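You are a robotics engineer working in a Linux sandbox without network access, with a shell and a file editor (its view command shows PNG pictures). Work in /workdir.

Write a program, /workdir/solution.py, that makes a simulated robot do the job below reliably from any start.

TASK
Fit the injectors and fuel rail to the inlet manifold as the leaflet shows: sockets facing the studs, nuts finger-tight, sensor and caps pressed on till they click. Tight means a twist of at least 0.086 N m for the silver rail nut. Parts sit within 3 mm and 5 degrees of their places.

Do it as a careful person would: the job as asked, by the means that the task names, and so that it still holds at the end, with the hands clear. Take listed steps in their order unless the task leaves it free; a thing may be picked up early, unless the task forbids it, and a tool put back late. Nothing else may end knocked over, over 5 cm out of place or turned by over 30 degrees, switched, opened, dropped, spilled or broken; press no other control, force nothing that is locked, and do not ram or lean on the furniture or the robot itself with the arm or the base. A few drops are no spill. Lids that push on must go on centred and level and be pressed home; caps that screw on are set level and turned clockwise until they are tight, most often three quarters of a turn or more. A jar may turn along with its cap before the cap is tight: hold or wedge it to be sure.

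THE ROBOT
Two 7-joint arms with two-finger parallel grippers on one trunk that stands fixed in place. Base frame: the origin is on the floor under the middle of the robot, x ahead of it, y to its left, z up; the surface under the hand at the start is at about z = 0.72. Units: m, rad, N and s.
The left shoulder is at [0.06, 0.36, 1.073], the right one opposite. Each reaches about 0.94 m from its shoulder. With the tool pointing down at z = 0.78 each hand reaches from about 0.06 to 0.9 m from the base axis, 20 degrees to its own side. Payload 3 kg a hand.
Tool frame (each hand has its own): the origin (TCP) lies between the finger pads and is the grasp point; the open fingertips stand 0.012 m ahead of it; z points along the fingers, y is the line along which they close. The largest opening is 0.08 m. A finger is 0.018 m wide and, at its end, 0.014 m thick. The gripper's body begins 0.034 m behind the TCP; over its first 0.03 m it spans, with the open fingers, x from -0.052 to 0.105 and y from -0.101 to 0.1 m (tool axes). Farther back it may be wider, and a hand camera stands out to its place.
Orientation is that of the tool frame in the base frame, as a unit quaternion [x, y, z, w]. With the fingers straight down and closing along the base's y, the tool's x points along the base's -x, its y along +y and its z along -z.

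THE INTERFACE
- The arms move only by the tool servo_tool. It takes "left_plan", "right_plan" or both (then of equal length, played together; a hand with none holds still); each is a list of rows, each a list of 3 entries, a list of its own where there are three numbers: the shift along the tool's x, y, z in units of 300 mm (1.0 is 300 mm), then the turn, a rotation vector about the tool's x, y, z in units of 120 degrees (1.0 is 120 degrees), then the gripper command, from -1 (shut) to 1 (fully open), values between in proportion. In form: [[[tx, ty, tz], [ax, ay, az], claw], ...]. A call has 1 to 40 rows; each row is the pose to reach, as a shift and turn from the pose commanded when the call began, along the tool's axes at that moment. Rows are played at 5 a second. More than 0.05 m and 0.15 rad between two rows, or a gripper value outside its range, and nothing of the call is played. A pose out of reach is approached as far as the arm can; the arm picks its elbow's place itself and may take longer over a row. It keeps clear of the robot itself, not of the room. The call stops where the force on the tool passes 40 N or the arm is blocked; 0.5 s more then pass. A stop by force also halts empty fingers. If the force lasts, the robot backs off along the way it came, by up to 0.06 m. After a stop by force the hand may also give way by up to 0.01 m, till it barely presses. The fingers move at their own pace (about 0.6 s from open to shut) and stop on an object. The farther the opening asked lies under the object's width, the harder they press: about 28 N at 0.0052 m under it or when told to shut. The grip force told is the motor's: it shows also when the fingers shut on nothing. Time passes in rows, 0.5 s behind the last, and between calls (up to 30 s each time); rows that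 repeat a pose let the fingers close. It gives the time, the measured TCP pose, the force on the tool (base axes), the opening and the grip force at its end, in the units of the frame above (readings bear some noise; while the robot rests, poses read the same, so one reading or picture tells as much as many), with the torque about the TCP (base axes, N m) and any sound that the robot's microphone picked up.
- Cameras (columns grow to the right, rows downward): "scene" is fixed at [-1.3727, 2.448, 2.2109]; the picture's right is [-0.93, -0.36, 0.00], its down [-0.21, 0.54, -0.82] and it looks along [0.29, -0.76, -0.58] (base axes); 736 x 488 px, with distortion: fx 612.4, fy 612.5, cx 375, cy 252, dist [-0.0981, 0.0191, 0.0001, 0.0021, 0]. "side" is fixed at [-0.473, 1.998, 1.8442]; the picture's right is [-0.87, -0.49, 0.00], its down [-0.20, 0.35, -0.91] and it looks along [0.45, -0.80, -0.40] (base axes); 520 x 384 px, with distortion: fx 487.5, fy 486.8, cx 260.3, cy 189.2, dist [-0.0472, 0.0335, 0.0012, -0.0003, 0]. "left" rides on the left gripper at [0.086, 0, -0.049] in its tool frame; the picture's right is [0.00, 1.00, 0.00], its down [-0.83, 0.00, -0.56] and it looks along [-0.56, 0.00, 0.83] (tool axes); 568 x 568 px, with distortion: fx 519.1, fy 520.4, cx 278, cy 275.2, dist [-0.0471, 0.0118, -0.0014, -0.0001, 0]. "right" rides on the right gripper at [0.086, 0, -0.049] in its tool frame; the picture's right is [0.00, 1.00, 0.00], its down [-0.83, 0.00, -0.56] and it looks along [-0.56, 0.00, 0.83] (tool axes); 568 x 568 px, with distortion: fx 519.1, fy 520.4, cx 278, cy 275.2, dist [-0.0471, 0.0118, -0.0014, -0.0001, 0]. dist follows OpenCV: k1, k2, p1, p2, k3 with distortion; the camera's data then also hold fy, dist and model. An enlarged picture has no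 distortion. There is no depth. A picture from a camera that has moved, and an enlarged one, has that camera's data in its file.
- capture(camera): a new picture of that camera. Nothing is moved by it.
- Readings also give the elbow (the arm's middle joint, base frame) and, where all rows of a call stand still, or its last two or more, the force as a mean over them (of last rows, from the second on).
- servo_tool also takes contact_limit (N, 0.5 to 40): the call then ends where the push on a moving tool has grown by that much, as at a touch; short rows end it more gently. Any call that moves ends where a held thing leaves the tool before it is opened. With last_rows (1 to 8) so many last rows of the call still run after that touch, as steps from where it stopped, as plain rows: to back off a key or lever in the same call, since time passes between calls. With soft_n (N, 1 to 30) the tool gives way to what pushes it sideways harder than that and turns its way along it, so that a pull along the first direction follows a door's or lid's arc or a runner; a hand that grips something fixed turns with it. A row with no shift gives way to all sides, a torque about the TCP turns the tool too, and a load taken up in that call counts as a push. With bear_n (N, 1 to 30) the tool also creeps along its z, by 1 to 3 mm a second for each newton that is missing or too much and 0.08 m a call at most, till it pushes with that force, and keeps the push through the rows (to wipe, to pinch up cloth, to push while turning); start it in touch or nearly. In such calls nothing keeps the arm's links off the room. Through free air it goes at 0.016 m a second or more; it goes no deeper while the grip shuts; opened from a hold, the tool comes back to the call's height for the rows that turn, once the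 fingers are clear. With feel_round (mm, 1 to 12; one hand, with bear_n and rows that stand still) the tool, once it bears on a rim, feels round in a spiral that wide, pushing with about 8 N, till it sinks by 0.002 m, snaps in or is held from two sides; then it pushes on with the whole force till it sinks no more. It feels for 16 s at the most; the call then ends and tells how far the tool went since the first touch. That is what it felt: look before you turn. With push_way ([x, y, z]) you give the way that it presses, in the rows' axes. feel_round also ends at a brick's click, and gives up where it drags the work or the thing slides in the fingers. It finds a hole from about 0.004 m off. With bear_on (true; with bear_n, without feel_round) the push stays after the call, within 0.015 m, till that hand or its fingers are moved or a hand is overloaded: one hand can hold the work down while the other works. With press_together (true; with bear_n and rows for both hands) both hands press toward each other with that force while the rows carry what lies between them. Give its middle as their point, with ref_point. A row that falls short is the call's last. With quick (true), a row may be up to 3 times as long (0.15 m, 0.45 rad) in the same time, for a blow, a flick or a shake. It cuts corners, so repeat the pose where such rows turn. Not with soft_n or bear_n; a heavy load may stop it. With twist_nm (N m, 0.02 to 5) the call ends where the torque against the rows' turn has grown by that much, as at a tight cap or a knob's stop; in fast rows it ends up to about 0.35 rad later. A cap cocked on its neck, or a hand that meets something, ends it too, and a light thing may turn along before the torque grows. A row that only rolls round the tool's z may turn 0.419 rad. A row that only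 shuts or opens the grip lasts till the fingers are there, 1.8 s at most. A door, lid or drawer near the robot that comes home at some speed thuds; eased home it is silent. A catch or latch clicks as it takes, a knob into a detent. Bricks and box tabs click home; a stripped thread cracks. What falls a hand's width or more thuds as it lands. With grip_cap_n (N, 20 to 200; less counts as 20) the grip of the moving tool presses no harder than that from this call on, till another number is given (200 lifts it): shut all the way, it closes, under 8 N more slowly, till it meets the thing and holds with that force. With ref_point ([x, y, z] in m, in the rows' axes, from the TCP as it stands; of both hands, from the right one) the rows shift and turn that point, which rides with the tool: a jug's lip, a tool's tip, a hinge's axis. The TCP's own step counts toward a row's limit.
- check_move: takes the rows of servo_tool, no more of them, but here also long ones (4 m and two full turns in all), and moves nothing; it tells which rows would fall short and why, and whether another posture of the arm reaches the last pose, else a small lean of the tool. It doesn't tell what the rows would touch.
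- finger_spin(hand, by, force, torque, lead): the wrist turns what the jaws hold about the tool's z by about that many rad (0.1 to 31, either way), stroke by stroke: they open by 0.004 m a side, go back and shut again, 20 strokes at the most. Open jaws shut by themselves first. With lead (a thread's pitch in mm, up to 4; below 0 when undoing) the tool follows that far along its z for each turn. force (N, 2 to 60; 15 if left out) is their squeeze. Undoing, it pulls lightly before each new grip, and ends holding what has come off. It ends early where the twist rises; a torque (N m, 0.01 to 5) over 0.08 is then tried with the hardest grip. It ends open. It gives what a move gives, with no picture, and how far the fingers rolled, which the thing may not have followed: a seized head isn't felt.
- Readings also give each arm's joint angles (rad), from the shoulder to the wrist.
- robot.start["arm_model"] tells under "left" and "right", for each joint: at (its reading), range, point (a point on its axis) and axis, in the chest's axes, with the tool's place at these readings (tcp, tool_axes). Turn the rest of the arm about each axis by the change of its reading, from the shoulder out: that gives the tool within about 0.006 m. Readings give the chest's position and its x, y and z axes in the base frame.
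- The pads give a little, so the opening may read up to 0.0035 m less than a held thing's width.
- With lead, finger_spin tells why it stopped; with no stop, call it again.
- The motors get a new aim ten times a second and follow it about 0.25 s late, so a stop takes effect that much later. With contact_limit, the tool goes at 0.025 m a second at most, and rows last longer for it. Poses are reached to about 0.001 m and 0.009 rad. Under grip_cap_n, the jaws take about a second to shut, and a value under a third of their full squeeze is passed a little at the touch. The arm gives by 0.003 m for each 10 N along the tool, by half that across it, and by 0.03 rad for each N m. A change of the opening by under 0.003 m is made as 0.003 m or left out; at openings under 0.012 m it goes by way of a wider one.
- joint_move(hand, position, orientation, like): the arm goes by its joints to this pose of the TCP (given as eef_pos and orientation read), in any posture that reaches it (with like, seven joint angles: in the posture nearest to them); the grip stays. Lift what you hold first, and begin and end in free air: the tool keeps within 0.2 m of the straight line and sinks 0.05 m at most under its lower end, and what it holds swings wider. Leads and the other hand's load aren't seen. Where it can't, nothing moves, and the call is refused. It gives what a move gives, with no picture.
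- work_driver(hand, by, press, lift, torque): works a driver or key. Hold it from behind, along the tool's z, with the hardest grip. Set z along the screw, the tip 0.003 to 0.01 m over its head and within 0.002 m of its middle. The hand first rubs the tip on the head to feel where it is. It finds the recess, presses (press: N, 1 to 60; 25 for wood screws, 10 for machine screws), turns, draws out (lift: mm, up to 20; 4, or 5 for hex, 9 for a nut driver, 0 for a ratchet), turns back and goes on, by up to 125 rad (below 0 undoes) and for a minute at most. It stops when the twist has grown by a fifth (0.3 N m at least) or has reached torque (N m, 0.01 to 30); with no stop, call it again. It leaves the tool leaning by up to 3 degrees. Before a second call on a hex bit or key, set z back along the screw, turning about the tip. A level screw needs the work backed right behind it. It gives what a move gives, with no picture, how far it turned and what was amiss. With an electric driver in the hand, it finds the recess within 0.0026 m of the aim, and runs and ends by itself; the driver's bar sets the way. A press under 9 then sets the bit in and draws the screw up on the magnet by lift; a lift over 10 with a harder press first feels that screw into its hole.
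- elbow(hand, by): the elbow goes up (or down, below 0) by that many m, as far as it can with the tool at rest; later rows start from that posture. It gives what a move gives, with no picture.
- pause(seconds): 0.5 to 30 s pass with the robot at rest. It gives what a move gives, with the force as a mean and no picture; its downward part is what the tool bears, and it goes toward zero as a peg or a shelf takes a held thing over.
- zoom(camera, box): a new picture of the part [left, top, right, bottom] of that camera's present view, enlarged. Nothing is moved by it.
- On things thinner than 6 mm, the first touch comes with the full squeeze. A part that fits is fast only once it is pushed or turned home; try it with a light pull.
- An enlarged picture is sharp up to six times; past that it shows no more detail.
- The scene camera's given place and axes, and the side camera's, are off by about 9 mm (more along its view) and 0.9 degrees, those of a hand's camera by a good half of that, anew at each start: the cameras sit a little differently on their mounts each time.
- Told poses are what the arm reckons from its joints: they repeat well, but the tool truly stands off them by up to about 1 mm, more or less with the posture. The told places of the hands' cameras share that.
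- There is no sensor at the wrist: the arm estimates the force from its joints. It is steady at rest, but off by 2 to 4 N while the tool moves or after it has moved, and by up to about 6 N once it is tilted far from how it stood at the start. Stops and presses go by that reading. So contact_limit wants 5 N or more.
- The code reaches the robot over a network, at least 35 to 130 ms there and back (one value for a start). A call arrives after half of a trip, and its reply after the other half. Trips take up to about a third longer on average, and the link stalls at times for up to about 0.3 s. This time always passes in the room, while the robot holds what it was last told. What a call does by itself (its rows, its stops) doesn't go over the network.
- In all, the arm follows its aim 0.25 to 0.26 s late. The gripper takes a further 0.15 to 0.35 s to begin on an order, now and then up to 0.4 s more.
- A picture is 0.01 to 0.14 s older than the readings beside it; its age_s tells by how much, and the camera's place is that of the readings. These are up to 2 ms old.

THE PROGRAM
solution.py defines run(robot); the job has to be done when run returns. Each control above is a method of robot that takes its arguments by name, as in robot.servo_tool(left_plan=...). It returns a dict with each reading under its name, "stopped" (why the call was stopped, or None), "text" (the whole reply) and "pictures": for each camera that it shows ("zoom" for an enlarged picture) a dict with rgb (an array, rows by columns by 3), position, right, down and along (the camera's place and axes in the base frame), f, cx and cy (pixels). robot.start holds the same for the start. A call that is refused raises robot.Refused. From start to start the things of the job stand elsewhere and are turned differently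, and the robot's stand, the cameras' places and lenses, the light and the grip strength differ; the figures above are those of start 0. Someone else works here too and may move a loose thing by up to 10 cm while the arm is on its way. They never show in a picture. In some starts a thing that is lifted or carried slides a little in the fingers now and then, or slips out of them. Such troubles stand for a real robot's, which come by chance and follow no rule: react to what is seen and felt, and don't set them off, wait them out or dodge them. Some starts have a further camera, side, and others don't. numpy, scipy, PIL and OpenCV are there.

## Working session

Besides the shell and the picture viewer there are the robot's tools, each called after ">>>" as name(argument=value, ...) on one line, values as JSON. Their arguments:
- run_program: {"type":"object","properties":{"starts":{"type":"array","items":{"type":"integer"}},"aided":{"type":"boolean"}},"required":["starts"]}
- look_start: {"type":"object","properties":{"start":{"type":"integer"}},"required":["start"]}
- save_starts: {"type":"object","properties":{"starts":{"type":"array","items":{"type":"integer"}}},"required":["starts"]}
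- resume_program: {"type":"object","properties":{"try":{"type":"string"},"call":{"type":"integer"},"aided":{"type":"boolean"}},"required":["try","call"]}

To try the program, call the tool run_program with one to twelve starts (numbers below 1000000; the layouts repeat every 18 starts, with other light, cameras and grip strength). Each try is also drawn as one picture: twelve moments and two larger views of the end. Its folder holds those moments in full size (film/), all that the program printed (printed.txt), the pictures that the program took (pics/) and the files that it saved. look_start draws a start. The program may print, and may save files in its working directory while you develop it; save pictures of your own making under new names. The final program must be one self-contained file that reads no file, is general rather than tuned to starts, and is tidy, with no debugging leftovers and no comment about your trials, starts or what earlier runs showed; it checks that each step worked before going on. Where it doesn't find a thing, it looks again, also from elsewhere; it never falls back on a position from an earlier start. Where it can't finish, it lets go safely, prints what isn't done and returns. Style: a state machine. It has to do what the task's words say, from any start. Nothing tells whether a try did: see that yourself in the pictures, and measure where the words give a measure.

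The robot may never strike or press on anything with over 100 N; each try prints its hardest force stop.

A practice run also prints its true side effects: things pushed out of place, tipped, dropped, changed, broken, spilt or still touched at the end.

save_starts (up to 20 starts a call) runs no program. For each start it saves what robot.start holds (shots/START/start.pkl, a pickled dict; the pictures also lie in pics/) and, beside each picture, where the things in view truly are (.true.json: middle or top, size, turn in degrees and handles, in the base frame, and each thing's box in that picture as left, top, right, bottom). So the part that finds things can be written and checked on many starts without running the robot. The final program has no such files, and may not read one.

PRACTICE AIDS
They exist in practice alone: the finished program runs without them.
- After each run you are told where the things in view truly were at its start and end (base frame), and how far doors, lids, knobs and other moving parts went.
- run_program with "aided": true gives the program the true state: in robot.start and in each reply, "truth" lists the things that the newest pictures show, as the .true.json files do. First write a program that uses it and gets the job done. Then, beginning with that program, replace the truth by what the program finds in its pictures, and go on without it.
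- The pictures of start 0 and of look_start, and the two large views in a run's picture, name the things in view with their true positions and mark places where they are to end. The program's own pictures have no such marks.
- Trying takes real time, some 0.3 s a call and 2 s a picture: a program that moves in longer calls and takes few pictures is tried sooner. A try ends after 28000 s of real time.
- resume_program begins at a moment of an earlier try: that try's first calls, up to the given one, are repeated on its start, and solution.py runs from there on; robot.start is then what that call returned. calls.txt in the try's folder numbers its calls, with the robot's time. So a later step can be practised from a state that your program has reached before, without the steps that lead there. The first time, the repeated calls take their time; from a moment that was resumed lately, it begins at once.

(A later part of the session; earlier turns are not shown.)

```bash
cd /workdir && ls -la . src dev && wc -l src/*.py
```

```text
.:
total 104
drwxr-xr-x  8 agent agent  4096 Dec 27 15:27 .
drwxr-xr-x 22 root  root   4096 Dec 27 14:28 ..
-rwxr-xr-x  1 agent agent    60 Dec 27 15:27 build.sh
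drwxr-xr-x  2 agent agent  4096 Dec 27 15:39 dev
drwxr-xr-x  2 agent agent  4096 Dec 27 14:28 pics
drwxr-xr-x 44 agent agent  4096 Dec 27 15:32 runs
drwxr-xr-x 20 agent agent  4096 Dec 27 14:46 shots
-rw-r--r--  1 agent agent 61441 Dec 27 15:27 solution.py
drwxr-xr-x  2 agent agent  4096 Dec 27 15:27 src
drwxr-xr-x  3 agent agent  4096 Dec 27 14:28 start0

dev:
total 108
drwxr-xr-x 2 agent agent 4096 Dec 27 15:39 .
drwxr-xr-x 8 agent agent 4096 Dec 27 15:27 ..
-rw-r--r-- 1 agent agent 3614 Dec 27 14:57 base.py
-rw-r--r-- 1 agent agent 1633 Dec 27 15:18 col.py
-rw-r--r-- 1 agent agent 1492 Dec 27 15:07 d3.py
-rw-r--r-- 1 agent agent 1545 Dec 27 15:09 d4.py
-rw-r--r-- 1 agent agent  683 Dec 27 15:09 d5.py
-rw-r--r-- 1 agent agent 1647 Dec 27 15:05 d_man.py
-rw-r--r-- 1 agent agent 2085 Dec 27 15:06 d_man2.py
-rw-r--r-- 1 agent agent 2065 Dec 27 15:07 d_parts.py
-rw-r--r-- 1 agent agent 4229 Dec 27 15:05 dims.py
-rw-r--r-- 1 agent agent  563 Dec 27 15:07 e1.py
-rw-r--r-- 1 agent agent 1028 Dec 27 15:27 fake.py
-rw-r--r-- 1 agent agent 1055 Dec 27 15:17 k1.py
-rw-r--r-- 1 agent agent 1470 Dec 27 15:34 lib.py
-rw-r--r-- 1 agent agent  910 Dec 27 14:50 mont.py
-rw-r--r-- 1 agent agent 1353 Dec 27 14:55 ortho.py
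-rw-r--r-- 1 agent agent 1379 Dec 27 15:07 rect.py
-rw-r--r-- 1 agent agent  203 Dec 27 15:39 scan_all.sh
-rw-r--r-- 1 agent agent  786 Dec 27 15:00 sh.py
-rw-r--r-- 1 agent agent  749 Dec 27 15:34 t_cal.py
-rw-r--r-- 1 agent agent  433 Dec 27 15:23 t_class.py
-rw-r--r-- 1 agent agent  969 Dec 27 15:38 t_crop.py
-rw-r--r-- 1 agent agent 2392 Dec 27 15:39 t_scan.py
-rw-r--r-- 1 agent agent 1614 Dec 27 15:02 tri.py
-rw-r--r-- 1 agent agent 1469 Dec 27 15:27 x_survey.py

src:
total 76
drwxr-xr-x 2 agent agent  4096 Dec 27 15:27 .
drwxr-xr-x 8 agent agent  4096 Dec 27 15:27 ..
-rw-r--r-- 1 agent agent 11130 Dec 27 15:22 a_geometry.py
-rw-r--r-- 1 agent agent  7893 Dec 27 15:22 b_things.py
-rw-r--r-- 1 agent agent 13531 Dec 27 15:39 c_vision.py
-rw-r--r-- 1 agent agent 10639 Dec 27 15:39 d_bench.py
-rw-r--r-- 1 agent agent 17849 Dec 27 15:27 e_motion.py
  271 src/a_geometry.py
  171 src/b_things.py
  272 src/c_vision.py
  198 src/d_bench.py
  349 src/e_motion.py
 1261 total
```

```bash
cd /workdir && cat src/a_geometry.py src/b_things.py
```

```text
"""Fit seals, injectors, spacers, fuel rail, nuts, caps and air sensor to the inlet manifold.

The hand cameras find every thing by fitting a model of it to their pictures. A planner picks
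grasps that the arms reach without touching anything, and a state machine takes the parts through
the leaflet's steps, checking each before it goes on.
"""
import itertools
import math
from collections import namedtuple
from dataclasses import dataclass, field
from functools import cached_property

import cv2
import numpy as np
from scipy.spatial.transform import Rotation

MM = 1e-3
DEG = math.pi / 180
EX, EY, EZ = np.eye(3)


# ---------------------------------------------------------------------------------------------
# Poses (4 x 4 matrices) and shapes
# ---------------------------------------------------------------------------------------------

def norm(v):
    return np.linalg.norm(v, axis=-1)


def unit(v):
    v = np.asarray(v, float)
    return v / np.maximum(norm(v), 1e-12)[..., None]


def pose(rotation=None, place=(0, 0, 0)):
    T = np.eye(4)
    if rotation is not None:
        T[:3, :3] = rotation[:3, :3]
    T[:3, 3] = place
    return T


def shift(x=0.0, y=0.0, z=0.0):
    return pose(None, (x, y, z))


def turn(vector):
    return pose(cv2.Rodrigues(np.asarray(vector, float))[0])


def nudge(x):
    """The pose that shifts by x[:3] and turns by the rotation vector x[3:6]."""
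    return pose(turn(x[3:6]), x[:3])


def inverse(T):
    return pose(T[:3, :3].T, -T[:3, :3].T @ T[:3, 3])


def apply(T, points):
    return np.asarray(points) @ T[:3, :3].T + T[:3, 3]


def moved(T, by):
    """T shifted by a vector in the outer frame."""
    return pose(T, T[:3, 3] + by)


def rotation_vector(T):
    return Rotation.from_matrix(T[..., :3, :3]).as_rotvec()


def gap(A, B):
    """Distance and angle between two poses."""
    return norm(A[:3, 3] - B[:3, 3]), norm(rotation_vector(inverse(A) @ B))


def between(A, B, share):
    return pose(A @ turn(share * rotation_vector(inverse(A) @ B)), A[:3, 3] + share * (B[:3, 3] - A[:3, 3]))


def angle(a, b):
    return math.acos(np.clip(unit(a) @ unit(b), -1, 1))


def swing(a, b):
    """The least turn that takes the direction a to the direction b."""
    axis = np.cross(a, b)
    return turn((unit(axis) if norm(axis) > 1e-9 else frame_about(a)[:, 0]) * angle(a, b))


def frame_about(axis):
    """A rotation whose z is the given axis."""
    z = unit(axis)
    x = unit(np.cross(EY, z)) if abs(z[1]) < 0.9 else unit(np.cross(z, EZ))
    return np.column_stack([x, np.cross(z, x), z])


def spins(count, over=2 * math.pi):
    return np.array([turn(EZ * over * k / count) for k in range(count)])


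Solid = namedtuple('Solid', 'centre half radii colour corners')    # a box has no radii


class Shape:
    """A rigid body of cones and boxes, with the edges that a camera sees. It is built in mm."""

    def __init__(self, spacing=1.0):
        self.spacing = spacing
        self.solids = []
        self.creases = []       # (points, tangents, normal of the face that shows them, lift)
        self.sides = []         # (points on the axis, radii, axis, two normals that bound the side)

    def ring(self, base, axis, radius, height, facing=0, sunk=0.0):
        """A round edge; one that is sunk into a solid counts as lying that much farther out."""
        R = frame_about(axis)
        a = np.linspace(0, 2 * math.pi, max(16, round(2 * math.pi * radius / self.spacing)), endpoint=False)
        local = np.column_stack([radius * np.cos(a), radius * np.sin(a), np.full(len(a), height)])
        tangents = np.column_stack([-np.sin(a), np.cos(a), 0 * a]) @ R.T
        normal = np.tile(facing * R[:, 2], (len(a), 1))
        self.creases.append(((local @ R.T + base) * MM, tangents, normal, normal * sunk * MM))
        return self

    def line(self, a, b):
        a, b = np.array(a, float), np.array(b, float)
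        s = self._steps(norm(b - a))
        none = np.zeros((len(s), 3))
        self.creases.append(((a + s[:, None] * (b - a)) * MM, none + unit(b - a), none, none))
        return self

    def lathe(self, base, axis, profile, colour=None, rings=(), edges=True):
        """A body turned about an axis; the profile lists (radius, height) from the base on."""
        base, R = np.array(base, float), frame_about(axis)
        a = np.linspace(0, 2 * math.pi, 16, endpoint=False)
        circle = np.column_stack([np.cos(a), np.sin(a), 0 * a]) @ R.T
        for (r0, h0), (r1, h1) in zip(profile, profile[1:]):
            if h1 > h0:
                low, high, wide = base + R[:, 2] * h0, base + R[:, 2] * h1, max(r0, r1)
                self.solids.append(Solid(pose(R, (low + high) / 2 * MM), np.array([wide, wide, (h1 - h0) / 2]) * MM,
                                         (r0 * MM, r1 * MM), colour,
                                         np.vstack([low + r0 * circle, high + r1 * circle]) * MM))
                if edges and h1 - h0 > 2:
                    self._side(low, high, r0, r1)
        for index in rings:
            self.ring(base, axis, *profile[index])
        return self

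    def box(self, low, high, colour=None, fillet=0.0, edges=True, at=np.eye(4)):
        low, high = np.array(low, float), np.array(high, float)
        middle, half = (low + high) / 2, (high - low) / 2
        centre, size = at @ pose(None, middle * MM), (half - 0.3 * fillet) * MM
        corners = apply(centre, size * list(itertools.product((-1, 1), repeat=3)))
        self.solids.append(Solid(centre, size, None, colour, corners))
        R, origin = at[:3, :3], at[:3, 3] / MM
        for k, su, sv in itertools.product(range(3), (-1, 1), (-1, 1)) if edges else ():
            along, u, v = np.eye(3)[k], su * np.eye(3)[(k + 1) % 3], sv * np.eye(3)[(k + 2) % 3]
            a, b = (R @ (middle + (u + v + s * along) * (half - fillet)) + origin for s in (-1, 1))
            if fillet:
                self._side(a, b, fillet, fillet, (R @ u, R @ v))
            elif half[k] > 1.5:
                self.line(a, b)
        return self

    def _steps(self, length):
        count = max(2, round(length / self.spacing))
        return (np.arange(count) + 0.5) / count

    def _side(self, a, b, r0, r1, bounds=np.zeros((2, 3))):
        s = self._steps(norm(b - a))
        self.sides.append(((a + s[:, None] * (b - a)) * MM, (r0 + s * (r1 - r0)) * MM,
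                           np.tile(unit(b - a), (len(s), 1)), np.tile(bounds, (len(s), 1, 1))))

    @cached_property
    def corners(self):
        return np.vstack([solid.corners for solid in self.solids])

    @cached_property
    def middle(self):
        return (self.corners.min(0) + self.corners.max(0)) / 2

    @cached_property
    def radius(self):
        return norm(self.corners - self.middle).max()

    @cached_property
    def skin(self):
        """Points all over the surface, about 4 mm apart on small solids and more on large ones."""
        points = []
        for centre, half, radii, _, _ in self.solids:
            step = np.clip(np.median(half) / 2.2, 4 * MM, 16 * MM)
            axes = [np.linspace(-h, h, max(2, round(2 * h / step) + 1)) for h in half]
            grid = np.stack(np.meshgrid(*axes), -1).reshape(-1, 3)
            grid = grid[(np.abs(grid) > half - 1e-9).any(1)]
            if radii is not None:
                out = np.abs(grid[:, :2]).max(1) / half[0] * np.interp(grid[:, 2], (-half[2], half[2]), radii)
                grid[:, :2] = unit(grid[:, :2]) * out[:, None]
            points.append(apply(centre, grid))
        return np.vstack(points)

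    def edges(self, eye):
        """The edge points that face an eye, their tangents, and the points to test for being hidden."""
        found = []
        if self.creases:
            p, tangent, normal, lift = (np.concatenate(column) for column in zip(*self.creases))
            found.append((p, tangent, p + lift, ((eye - p) * normal).sum(1) >= 0))
        if self.sides:
            p, radius, axis, bounds = (np.concatenate(column) for column in zip(*self.sides))
            out = eye - p
            out -= axis * (out * axis).sum(1, keepdims=True)
            lean = np.minimum(radius / np.maximum(norm(out), 1e-9), 1)[:, None]
            for sign in (-1, 1):
                normal = lean * unit(out) + sign * np.sqrt(1 - lean ** 2) * np.cross(axis, unit(out))
                rim = p + radius[:, None] * normal
                facing = (np.einsum('nij,nj->ni', bounds, normal) >= 0).all(1) & (lean[:, 0] < 0.7)
                found.append((rim, axis, rim, facing))
        points, tangents, probes, facing = (np.concatenate(column) for column in zip(*found))
        return points[facing], tangents[facing], probes[facing]

    def placed(self, T):
        return [solid._replace(centre=T @ solid.centre, corners=apply(T, solid.corners)) for solid in self.solids]


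def hidden(solids, eye, points, slack=0.25 * MM):
    """Which points lie behind one of the solids, seen from the eye."""
    result = np.zeros(len(points), bool)
    if not len(points):
        return result
    middle = points.mean(0)
    sight, spread = middle - eye, norm(points - middle).max()
    for centre, half, radii, _, _ in solids:
        share = np.clip((centre[:3, 3] - eye) @ sight / (sight @ sight), 0, 1)
        if norm(eye + share * sight - centre[:3, 3]) > spread + norm(half):
            continue
        back = inverse(centre)
        start = apply(back, points)
        way = apply(back, eye) - start
        way[np.abs(way) < 1e-9] = 1e-9
        size = np.maximum(half - slack, 0.5 * half)
        t0, t1 = (-size - start) / way, (size - start) / way
        near, far = np.minimum(t0, t1), np.maximum(t0, t1)
        if radii is None:
            near, far = near.max(1), far.min(1)
        else:
            a = (way[:, :2] ** 2).sum(1)
            b = -(start[:, :2] * way[:, :2]).sum(1) / a
            reach = b * b - ((start[:, :2] ** 2).sum(1) - (min(radii) - slack) ** 2) / a
            root = np.sqrt(np.maximum(reach, 0))
            near, far = np.maximum(near[:, 2], b - root), np.minimum(far[:, 2], b + root)
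        result |= np.maximum(near, 0) < np.minimum(far, 1)
    return result


def distance(solids, points, limit=0.03):
    """The distance from each point to the nearest of the solids, up to a limit; below zero inside."""
    best = np.full(len(points), limit)
    columns = np.ascontiguousarray(points.T)
    for centre, half, radii, _, corners in solids:
        low, high = corners.min(0) - limit, corners.max(0) + limit
        near = np.flatnonzero((columns[2] < high[2]) & (columns[0] > low[0]) & (columns[0] < high[0])
                              & (columns[1] > low[1]) & (columns[1] < high[1]))
        if not len(near):
            continue
        x, y, z = np.abs(centre[:3, :3].T @ (columns[:, near] - centre[:3, 3:]))
        out = np.array([x - half[0], y - half[1], z - half[2]] if radii is None
                       else [np.hypot(x, y) - half[0], z - half[2]])
        signed = np.sqrt((np.maximum(out, 0) ** 2).sum(0)) + np.minimum(out.max(0), 0)
        best[near] = np.minimum(best[near], signed)
    return best


# ---------------------------------------------------------------------------------------------
# The things of the job
# ---------------------------------------------------------------------------------------------
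# The manifold's frame lies on the bench under the middle boss; the studs stand toward -x, and y
# runs along the row of bosses. A part's frame lies in its lower end, with the same axes once the
# part is fitted.

NOTHING, GREEN, BLUE, RED, YELLOW, BLACK, GREY, METAL, PLATE, WOOD, PAPER = range(11)
ORIGIN = (0, 0, 0)
BOSSES = [(0, y) for y in (-78, 0, 78)]
STUDS = [(-40, y) for y in (-39, 39)]
PORT, NIPPLE, VALVE = (75, 60), (75, -60), (0, -88)
RACK_HOLES = [(35, y) for y in (215, 270, 325)]
BLOCK_HOLE = (35, 405)


def manifold_shape():
    shape = Shape(1.0)
    shape.box((-70, -135, 0), (110, 135, 6), PLATE)
    shape.box((-62, -112, 1), (-52, 112, 50), GREY, fillet=3)
    shape.lathe((75, 0, 36), EY, [(30, -105), (30, 95)], GREY)
    shape.lathe((75, 0, 36), EY, [(31, -125), (31, -105), (30, -105), (30, -104)], GREY, edges=False)
    shape.lathe((75, 0, 36), EY, [(26, -140), (26, -125)], GREY, edges=False)
    shape.lathe((75, 0, 36), EY, [(31, 95), (31, 116)], GREY, edges=False)
    for x, y in itertools.product((-60, 100), (-125, 125)):
        shape.lathe((x, y, 0), EZ, [(7, 6), (7, 10)], GREY, edges=False)
    for x, y in BOSSES:
        shape.lathe((0, y, 26), EX, [(17, -52), (17, 75)], GREY)
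        shape.lathe((x, y, 0), EZ, [(14, 26), (14, 56.5)], GREY)
        shape.lathe((x, y, 0), EZ, [(14, 56.5), (14, 60.5)], GREY, edges=False)
        shape.ring((x, y, 0), EZ, 9.9, 59.6, 1, sunk=1).ring((x, y, 0), EZ, 13.5, 60.5)
        shape.ring((-62, y, 26.3), -EX, 13.8, 0.05, 1)
    for x, y in STUDS:
        shape.lathe((x, y, 0), EZ, [(11, 6), (8.5, 109), (3.9, 109), (3.9, 154.1), (3, 155)], GREY, (1, 2, 4))
    shape.lathe((*PORT, 0), EZ, [(15, 36), (15, 80), (14.5, 80.5)], GREY, (2,))
    shape.ring((*PORT, 0), EZ, 6.8, 79.6, 1, sunk=1)
    shape.lathe((*NIPPLE, 0), EZ, [(9, 36), (9, 72)], GREY, (1,))
    shape.lathe((*NIPPLE, 0), EZ, [(3.6, 72), (3.6, 83), (2.6, 84)], YELLOW, (0, 1, 2))
    return shape


def holder_shape(low, high, holes, radius):
    shape = Shape(1.0).box(low, high, WOOD, fillet=0.6)
    for x, y in holes:
        shape.ring((x, y, 0), EZ, radius, high[2] - 1, 1, sunk=1).ring((x, y, 0), EZ, radius + 1, high[2], 1)
    return shape


def leaflet_shape():
    """A tent card; its frame lies under the middle of the front edge, with x toward the back."""
    shape = Shape(5.0)
    for foot, run in ((0, 134), (193, -59)):
        shape.box((-1, -210, 0), (1, 210, math.hypot(run, 265)), PAPER,
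                  at=shift(foot * MM) @ turn(EY * math.atan2(run, 265)))
    return shape


def bush_shape(radius, height, bore, colour):
    shape = Shape(0.4).lathe(ORIGIN, EZ, [(radius, 0.3), (radius, height - 0.3)], colour)
    for end, facing in ((0, -1), (height, 1)):
        shape.ring(ORIGIN, EZ, radius, end - 0.6 * facing)
        shape.ring(ORIGIN, EZ, bore, end - facing, facing, sunk=1)
    return shape


def cap_shape(colour):
    shape = Shape(0.4).lathe(ORIGIN, EZ, [(7.5, 0.3), (7.5, 16.6)], colour)
    shape.ring(ORIGIN, EZ, 7.5, 0.6).ring(ORIGIN, EZ, 7.5, 13).ring(ORIGIN, EZ, 6.6, 17, 1)
    return shape.ring(ORIGIN, EZ, 4, 0, -1)


def nut_shape():
    shape = Shape(0.4).lathe(ORIGIN, EZ, [(8.5, 0), (8.5, 1.5)], METAL, (0, 1))
    for spin in spins(3, math.pi):
        shape.box((-3.75, -6.5, 1.5), (3.75, 6.5, 11), METAL, edges=False, at=spin)
    corners = [apply(spin, (7.5, 0, 0)) for spin in spins(6)]
    for a, b in zip(corners, corners[1:] + corners[:1]):
        shape.line(a + 11 * EZ, b + 11 * EZ).line(a + 2.5 * EZ, a + 11 * EZ)
    return shape.ring(ORIGIN, EZ, 4.25, 11, 1).ring(ORIGIN, EZ, 4.25, 0, -1)


def injector_shape():
    shape = Shape(0.5)
    shape.lathe(ORIGIN, EZ, [(3.5, 0), (4.55, 1.5), (4.55, 24), (8.3, 24), (8.3, 40)], METAL, (0, 3))
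    shape.lathe(ORIGIN, EZ, [(8.5, 40), (8.5, 66.5)], BLUE, (0, 1))
    shape.lathe(ORIGIN, EZ, [(5.7, 66.5), (5.7, 78), (4.2, 80)], METAL, (2,))
    shape.ring(ORIGIN, EZ, 5.8, 73.5).ring(ORIGIN, EZ, 5.8, 76)
    return shape.box((-22, -7, 50.3), (-6, 7, 62.1), BLACK, fillet=1.5)


def sensor_shape():
    shape = Shape(0.5).lathe(ORIGIN, EZ, [(5.05, 0), (6.55, 2), (6.55, 13)], BLACK, (0,))
    shape.box((-11.9, -10.9, 13), (11.9, 10.9, 29), BLACK, fillet=2.5)
    return shape.box((-26, -7, 17), (-11, 7, 27), METAL, fillet=1.2)


def rail_shape():
    shape = Shape(1.0).box((-9.4, -100, 10.6), (9.4, 100, 28), YELLOW, fillet=2.5)
    for x, y in BOSSES:
        shape.lathe((x, y, 0), EZ, [(10.5, 0), (10.5, 11)], YELLOW, (0,))
    for x, y in STUDS:
        shape.box((-50, y - 10, 24), (-8, y + 10, 28), YELLOW, fillet=0.8).ring((x, y, 0), EZ, 4.7, 27.5, 1, sunk=1)
    shape.lathe((*VALVE, 0), EZ, [(3.65, 28), (3.65, 39), (2.65, 40)], YELLOW, (0, 1, 2))
    return shape.lathe((0, 0, 19.2), EY, [(3.85, 100), (3.85, 122)], YELLOW, (1,))


def hand_shape():
    """The gripper's body with its camera and the wrist, in the tool frame."""
    shape = Shape()
    shape.box((-21, -102, -112), (21, 102, -34), edges=False)
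    shape.box((-52, -17, -80), (-30, 17, -42), edges=False)
    shape.box((-16, -16, -32), (16, 16, 1), edges=False, at=shift(86 * MM, 0, -49 * MM) @ turn(-0.6 * EY))
    shape.box((0, -7, -5), (75, 7, 5), edges=False, at=shift(25 * MM, 0, -95 * MM) @ turn(-0.45 * EY))
    shape.box((30, -28, -155), (92, 28, -112), edges=False, at=turn(45 * DEG * EZ))
    return shape.lathe(ORIGIN, EZ, [(48, -260), (48, -110)], edges=False)


def finger_shape():
    """The finger on the side of +y, with its pad at y = 0."""
    shape = Shape().box((-9, 0, -6), (9, 14, 12), edges=False)
    return shape.box((-9.5, 5, -15), (9.5, 20, -6), edges=False).box((-10.5, 8, -34), (10.5, 26, -15), edges=False)


MANIFOLD, LEAFLET, HAND, FINGER = manifold_shape(), leaflet_shape(), hand_shape(), finger_shape()
RACK = holder_shape((15, 190, 0), (55, 350, 30), RACK_HOLES, 5)
BLOCK = holder_shape((15, 385, 0), (55, 425, 20), [BLOCK_HOLE], 7)


def finger_poses(opening):
    return [spin @ shift(0, opening / 2, 0) for spin in spins(2)]


@dataclass(eq=False)
class Kind:
    name: str
    count: int
    shape: Shape
    colour: int             # the colour that it is found by
    ups: list               # the directions in it that may point up while it rests
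    symmetry: int = 1       # in so many turns about its z it looks the same
    reversible: bool = False

    @cached_property
    def key(self):
        """The middle of its body of that colour."""
        solids = [solid for solid in self.shape.solids if solid.colour == self.colour]
        return max(solids, key=lambda solid: solid.half.prod()).centre[:3, 3]

    @cached_property
    def rests(self):
        """Its poses on a level surface, with the key over the origin."""
        rests = []
        for up in self.ups:
            R = swing(up, EZ)
            x, y, _ = apply(R, self.key)
            rests.append(pose(R, (-x, -y, -apply(R, self.shape.corners)[:, 2].min())))
        return rests


ROUND = 24
SEAL = Kind('seal', 3, bush_shape(9.5, 12, 5, GREEN), GREEN, [EZ, EX], ROUND, reversible=True)
INJECTOR = Kind('injector', 3, injector_shape(), BLUE, [(0.07, 1, 0), (0.07, -1, 0), -EX])
SPACER = Kind('spacer', 2, bush_shape(8.5, 30, 4.6, BLACK), BLACK, [EZ, EX], ROUND, reversible=True)
RAIL = Kind('fuel rail', 1, rail_shape(), YELLOW, [EZ, -EX])
NUT = Kind('rail nut', 2, nut_shape(), METAL, [EZ, -EZ, (0, 1, 0.21)], 6)
RED_CAP = Kind('red cap', 1, cap_shape(RED), RED, [EZ, -EZ, EX], ROUND)
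YELLOW_CAP = Kind('yellow cap', 1, cap_shape(YELLOW), YELLOW, [EZ, -EZ, EX], ROUND)
SENSOR = Kind('air sensor', 1, sensor_shape(), BLACK, [EY, -EY, -EX, -EZ])
KINDS = [RAIL, INJECTOR, SEAL, RED_CAP, YELLOW_CAP, SENSOR, SPACER, NUT]
```

```bash
cd /workdir && cat src/c_vision.py
```

```text
# ---------------------------------------------------------------------------------------------
# Pictures, and fitting shapes to them
# ---------------------------------------------------------------------------------------------

class Camera:
    """What has been learnt about a hand camera: its place on the tool and its colour cast."""

    def __init__(self, mount):
        self.mount = mount
        self.cast = None


class View:
    """An undistorted picture from a hand camera."""

    def __init__(self, picture, camera, tool, opening):
        self.rgb = picture['rgb'].astype(np.float32)
        self.f, self.centre = picture['f'], np.array([picture['cx'], picture['cy']])
        self.size = np.array(self.rgb.shape[1::-1])
        self.camera, self.tool = camera, tool
        self.fingers = [solid for T in finger_poses(opening) for solid in FINGER.placed(tool @ T)]

    @property
    def place(self):
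        return self.tool @ self.camera.mount

    @property
    def eye(self):
        return self.place[:3, 3]

    def project(self, points):
        local = apply(inverse(self.place), points)
        depth = np.maximum(local[..., 2], 0.01)
        return local[..., :2] / depth[..., None] * self.f + self.centre, depth

    def rays(self, pixels):
        """Directions through pixels, of unit depth."""
        flat = (np.asarray(pixels) - self.centre) / self.f
        return np.concatenate([flat, np.ones_like(flat[..., :1])], -1) @ self.place[:3, :3].T

    def on_level(self, pixel, height):
        ray = self.rays(pixel)
        return self.eye + ray * (height - self.eye[2]) / min(ray[2], -1e-3)

    def frames(self, points, border=4):
        pixels, _ = self.project(points)
        return ((pixels > border) & (pixels < self.size - 1 - border)).all(-1)

    def shows(self, point, blockers=(), border=4):
        return self.frames(point, border) and not hidden([*blockers, *self.fingers], self.eye, point[None])[0]

    @cached_property
    def tones(self):
        """Redness, blueness and brightness on a log scale, with the bench at zero."""
        level = np.log(cv2.GaussianBlur(self.rgb, (0, 0), 0.7) + 6)
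        tones = np.dstack([level[..., 0] - level[..., 1], level[..., 2] - level[..., 1], level.max(-1)])
        some = tones[::4, ::4].reshape(-1, 3)
        cast, tolerance = ((0.06, -0.24), 0.15) if self.camera.cast is None else (self.camera.cast, 0.05)
        bench = (np.abs(some[:, :2] - cast) < tolerance).all(1)
        if bench.mean() > 0.3 or self.camera.cast is None:
            cast = np.median(some[bench, :2], 0) if bench.any() else np.array(cast)
            self.camera.cast = cast if self.camera.cast is None else self.camera.cast
        return tones - np.float32([*cast, np.percentile(some[:, 2], 65)])

    @cached_property
    def smooth(self):
        return cv2.GaussianBlur(np.sqrt(self.rgb + 8), (0, 0), 0.8)

    def steps(self, pixels, normals, reach):
        """Where the colour steps along lines through pixels: offsets in pixels, and weights."""
        k = np.arange(-reach - 2, reach + 3, dtype=np.float32)
        line = pixels[:, None] + k[None, :, None] * normals[:, None]
        across = normals[:, None, ::-1] * (1.5, -1.5)
        profile = sum(cv2.remap(self.smooth, (line + s * across).astype(np.float32), None, cv2.INTER_LINEAR,
                                borderMode=cv2.BORDER_REPLICATE) for s in (-1, 0, 1)) / 3
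        slope = norm(profile[:, 2:] - profile[:, :-2])
        a, b, c = slope[:, :-2], slope[:, 1:-1], slope[:, 2:]
        peak = (b > a) & (b >= c) & (b > 0.15)
        return k[2:-2] + np.where(peak, 0.5 * (a - c) / np.minimum(a - 2 * b + c, -1e-6), 0), peak * b * b / (b * b + 0.25)


def likeness(tones, colour):
    """How well pixels fit a colour, from -1 to 1."""
    red, blue, bright = np.moveaxis(tones, -1, 0)
    dull = np.minimum(0.3 - np.abs(red), 0.45 - blue + red) / 0.06
    if colour == GREEN:
        fit = np.minimum(-red - blue - 0.6, -red - 0.25) / 0.2
    elif colour == BLUE:
        fit = (blue - red - 1.0) / 0.1
    elif colour == RED:
        fit = (red - 0.6) / 0.15
    elif colour == YELLOW:
        fit = np.minimum(-blue - 2 * np.maximum(red, 0.08) - 0.02, red + 0.3) / 0.12
    elif colour == BLACK:
        fit = np.minimum.reduce([(-bright - 0.4) / 0.15, (blue - 0.18 * bright - 0.22) / 0.05, (0.45 - blue + red) / 0.08])
    elif colour == PLATE:
        fit = np.minimum(blue - red - 0.42, 1.05 - blue + red) / 0.08
    elif colour == WOOD:
        fit = np.minimum(red - 0.09, -blue - 0.05) / 0.05
    elif colour == METAL:
        fit = np.minimum(np.maximum((blue - 0.065) / 0.035, -0.6), dull)
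        fit = np.minimum(fit, np.maximum((bright + 1.0) / 0.25, 0))
    else:
        fit = np.minimum((blue - 0.05) / 0.03, dull if colour == GREY else 1)
    return np.clip(fit, -1, 1)


def paint(canvas, solids, pixels, depths, value=None):
    """Draw solids in their colours, far ones first, given their corners' pixels and depths."""
    ends = np.cumsum([0] + [len(solid.corners) for solid in solids])
    nearness = np.add.reduceat(depths, ends[:-1]) / np.diff(ends) if solids else []
    fine = np.clip(pixels * 16, -2e5, 2e5).round().astype(np.int32)
    for k in np.argsort(nearness)[::-1]:
        cv2.fillConvexPoly(canvas, cv2.convexHull(fine[ends[k]:ends[k + 1]]), value or solids[k].colour, shift=4)
    return canvas


def silhouette(view, solids, grow=0):
    """The pixels of a view that solids cover."""
    mask = np.zeros(view.rgb.shape[:2], np.uint8)
    if solids:
        paint(mask, solids, *view.project(np.vstack([solid.corners for solid in solids])), value=1)
    return cv2.dilate(mask, np.ones((2 * grow + 1, 2 * grow + 1))) > 0


class Patch:
    """The piece of a view around a point, which tells how well a shape's colours lie on it."""

    def __init__(self, view, shape, point, slack, known=(), mask=None):
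        self.view, self.shape, self.to_camera = view, shape, inverse(view.place)
        pixel, depth = view.project(point)
        half = (shape.radius + slack) * view.f / depth
        self.scale = min(2.0, 60 / half)
        self.origin, count = pixel - half, round(2 * half * self.scale)
        self.grain = depth / view.f / self.scale
        self.weight = 0.2 / depth
        self.area = (self.grain / MM) ** 2 * self.weight
        grid = np.stack(np.meshgrid(np.arange(count), np.arange(count)), -1) / self.scale + self.origin
        tones = cv2.remap(view.tones, grid.astype(np.float32), None, cv2.INTER_LINEAR)
        front = (view.eye + view.rays(grid) * (depth - min(shape.radius, 12 * MM))).reshape(-1, 3)
        self.open = (((grid > 0) & (grid < view.size - 1)).all(-1)
                     & ~hidden([*known, *view.fingers], view.eye, front).reshape(count, count))
        if mask is not None:
            self.open &= cv2.remap(mask.astype(np.uint8), grid.astype(np.float32), None, cv2.INTER_NEAREST) > 0
        self.behind = np.zeros((count, count), np.uint8)
        for low in (True, False):
            if solids := [solid for solid in known if (solid.colour == PLATE) == low]:
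                paint(self.behind, solids, *self._project(np.vstack([solid.corners for solid in solids]), np.eye(4)))
        self.fits = np.zeros((PAPER + 1, count, count), np.float32)
        for colour in {solid.colour for solid in shape.solids}:
            taken = np.isin(self.behind, (GREY, METAL, PAPER) if colour in (GREY, METAL, PAPER) else colour)
            self.fits[colour] = likeness(tones, colour) * self.open * ~taken
        self.bare = np.abs(tones[..., 1]) < 0.09
        self.index = np.arange(count * count)

    def _project(self, points, T):
        local = apply(self.to_camera @ T, points)
        depth = np.maximum(local[:, 2], 0.01)
        return (local[:, :2] / depth[:, None] * self.view.f + self.view.centre - self.origin) * self.scale, depth

    def _labels(self, T):
        return paint(np.zeros(self.open.shape, np.uint8), self.shape.solids, *self._project(self.shape.corners, T))

    def score(self, T):
        labels = self._labels(T).ravel()
        return self.fits.ravel()[labels.astype(np.intp) * len(labels) + self.index].sum() * self.area

    def best_score(self, T):
        """What the score would be if all that shows of the shape had its colours, and how much shows."""
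        covered = self._labels(T) > 0
        return (covered & self.open).sum() * self.area, (covered & self.open).sum() / max(covered.sum(), 1)

    def spill(self, T, colour):
        """The share of a band round the shape that has its colour too, or is neither bench nor a known thing."""
        away = cv2.distanceTransform((self._labels(T) == 0).astype(np.uint8), cv2.DIST_L2, 3) * self.grain
        band = (away > 2 * MM) & (away < 5 * MM) & self.open
        return ((self.fits[colour] > 0) | (~self.bare & (self.behind == 0)))[band].sum() / max(band.sum(), 1)


def climb(patches, T, pivot, axes, step, finest=0.2 * MM, outer=np.eye(4)):
    """Shift and turn a shape along some axes of an outer frame while its colours fit better."""
    lever = 0.6 * patches[0].shape.radius
    best = sum(patch.score(T) for patch in patches)
    while step >= finest:
        for _ in range(12):
            before = best
            for axis in axes:
                for sign in (1, -1):
                    frame = pose(outer, apply(T, pivot))
                    trial = frame @ nudge(np.eye(6)[axis] * sign * (step if axis < 3 else step / lever)) @ inverse(frame) @ T
                    score = sum(patch.score(trial) for patch in patches)
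                    if score > best:
                        best, T = score, trial
                        break
            if best == before:
                break
        step /= 2
    return best, T


def quality(patches, T):
    """How well a shape's colours fit, from -1 to 1."""
    return sum(patch.score(T) for patch in patches) / max(sum(patch.best_score(T)[0] for patch in patches), 1.0)


def edge_terms(view, shape, T, blockers, blur):
    """For each edge point in sight: its place, how its pixel follows a shift, and the steps near it."""
    eye, back = view.eye, inverse(T)
    points, tangents, probes = shape.edges(apply(back, eye))
    points, tangents, probes = apply(T, points), tangents @ T[:3, :3].T, apply(T, probes)
    keep = np.flatnonzero(view.frames(points, 6))
    keep = keep[~hidden([*shape.placed(T), *blockers, *view.fingers], eye, probes[keep])]
    if len(keep) < 5:
        return None
    pixels, depth = view.project(points[keep])
    normals = unit((view.project(points[keep] + 1e-4 * tangents[keep])[0] - pixels)[:, ::-1] * (1, -1))
    scale = view.f / depth
    slope = np.column_stack([normals, -(normals * (pixels - view.centre)).sum(1) / view.f]) * scale[:, None]
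    width = np.maximum(blur * scale, 0.7)
    return points[keep], slope @ view.place[:3, :3].T, width, view.steps(pixels, normals, min(60, math.ceil(3 * width.max()) + 1))


def lever_terms(points, slopes, frame):
    """How the pixels follow a small shift and turn in a frame."""
    slopes = slopes @ frame[:3, :3]
    return np.hstack([slopes, np.cross(apply(inverse(frame), points), slopes)])


def fit_edges(shape, T, views, spread, blur, frame=None, blockers=(), calibrate=False):
    """Move a shape till its edges lie on the pictures'; give its pose and the share of edges found.

    spread is how far it may shift (mm) and turn (degrees) in the frame, blur how far off the edges
    may be at first. To calibrate, the camera's mount and each view's own small error move too.
    """
    frame = pose(None, apply(T, shape.middle)) if frame is None else frame
    units = np.array([MM] * 3 + [DEG] * 3)
    sigma = np.maximum(spread, 1e-3) * units
    if calibrate:
        sigma = np.concatenate([sigma, (4, 4, 10, 0.6, 0.6, 0.6) * units] + [(0.3, 0.3, 0.3, 0.03, 0.03, 0.03) * units] * len(views))
    x, start, found = np.zeros(len(sigma)), T, 0.0
    mount = views[0].camera.mount
    for width in np.geomspace(blur, 0.12 * MM, round(2 * math.log(blur / MM) + 6)):
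        terms = []
        for k, view in enumerate(views):
            if (seen := edge_terms(view, shape, T, blockers, width)) is not None:
                points, slopes, widths, (offsets, weights) = seen
                J = np.zeros((len(points), len(x)))
                J[:, :6] = lever_terms(points, slopes, frame)
                if calibrate:
                    J[:, 6:12] = J[:, 12 + 6 * k:18 + 6 * k] = -lever_terms(points, slopes, view.place)
                    offsets = offsets - (J[:, 12:] @ x[12:])[:, None]
                terms.append((J, widths, offsets, weights))
        if not terms:
            return start, 0.0
        dx = np.zeros(len(x))
        for _ in range(6):
            H, g, shares = np.diag(sigma ** -2.0), -x / sigma ** 2, []
            for J, widths, offsets, weights in terms:
                near = weights * np.exp(-0.5 * ((offsets - (J @ dx)[:, None]) / widths[:, None]) ** 2)
                total = near.sum(1)
                weight = total / (total + 0.15) / widths ** 2 * shape.spacing / 6
                H += J.T @ (J * weight[:, None])
                g += J.T @ (weight * (near * offsets).sum(1) / np.maximum(total, 1e-9))
                shares.append(near.max(1))
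            dx = np.linalg.solve(H, g)
        x += dx
        T, found = frame @ nudge(x[:6]) @ inverse(frame) @ start, np.concatenate(shares).mean()
        if calibrate:
            views[0].camera.mount = mount @ nudge(x[6:12])
    return T, found
```

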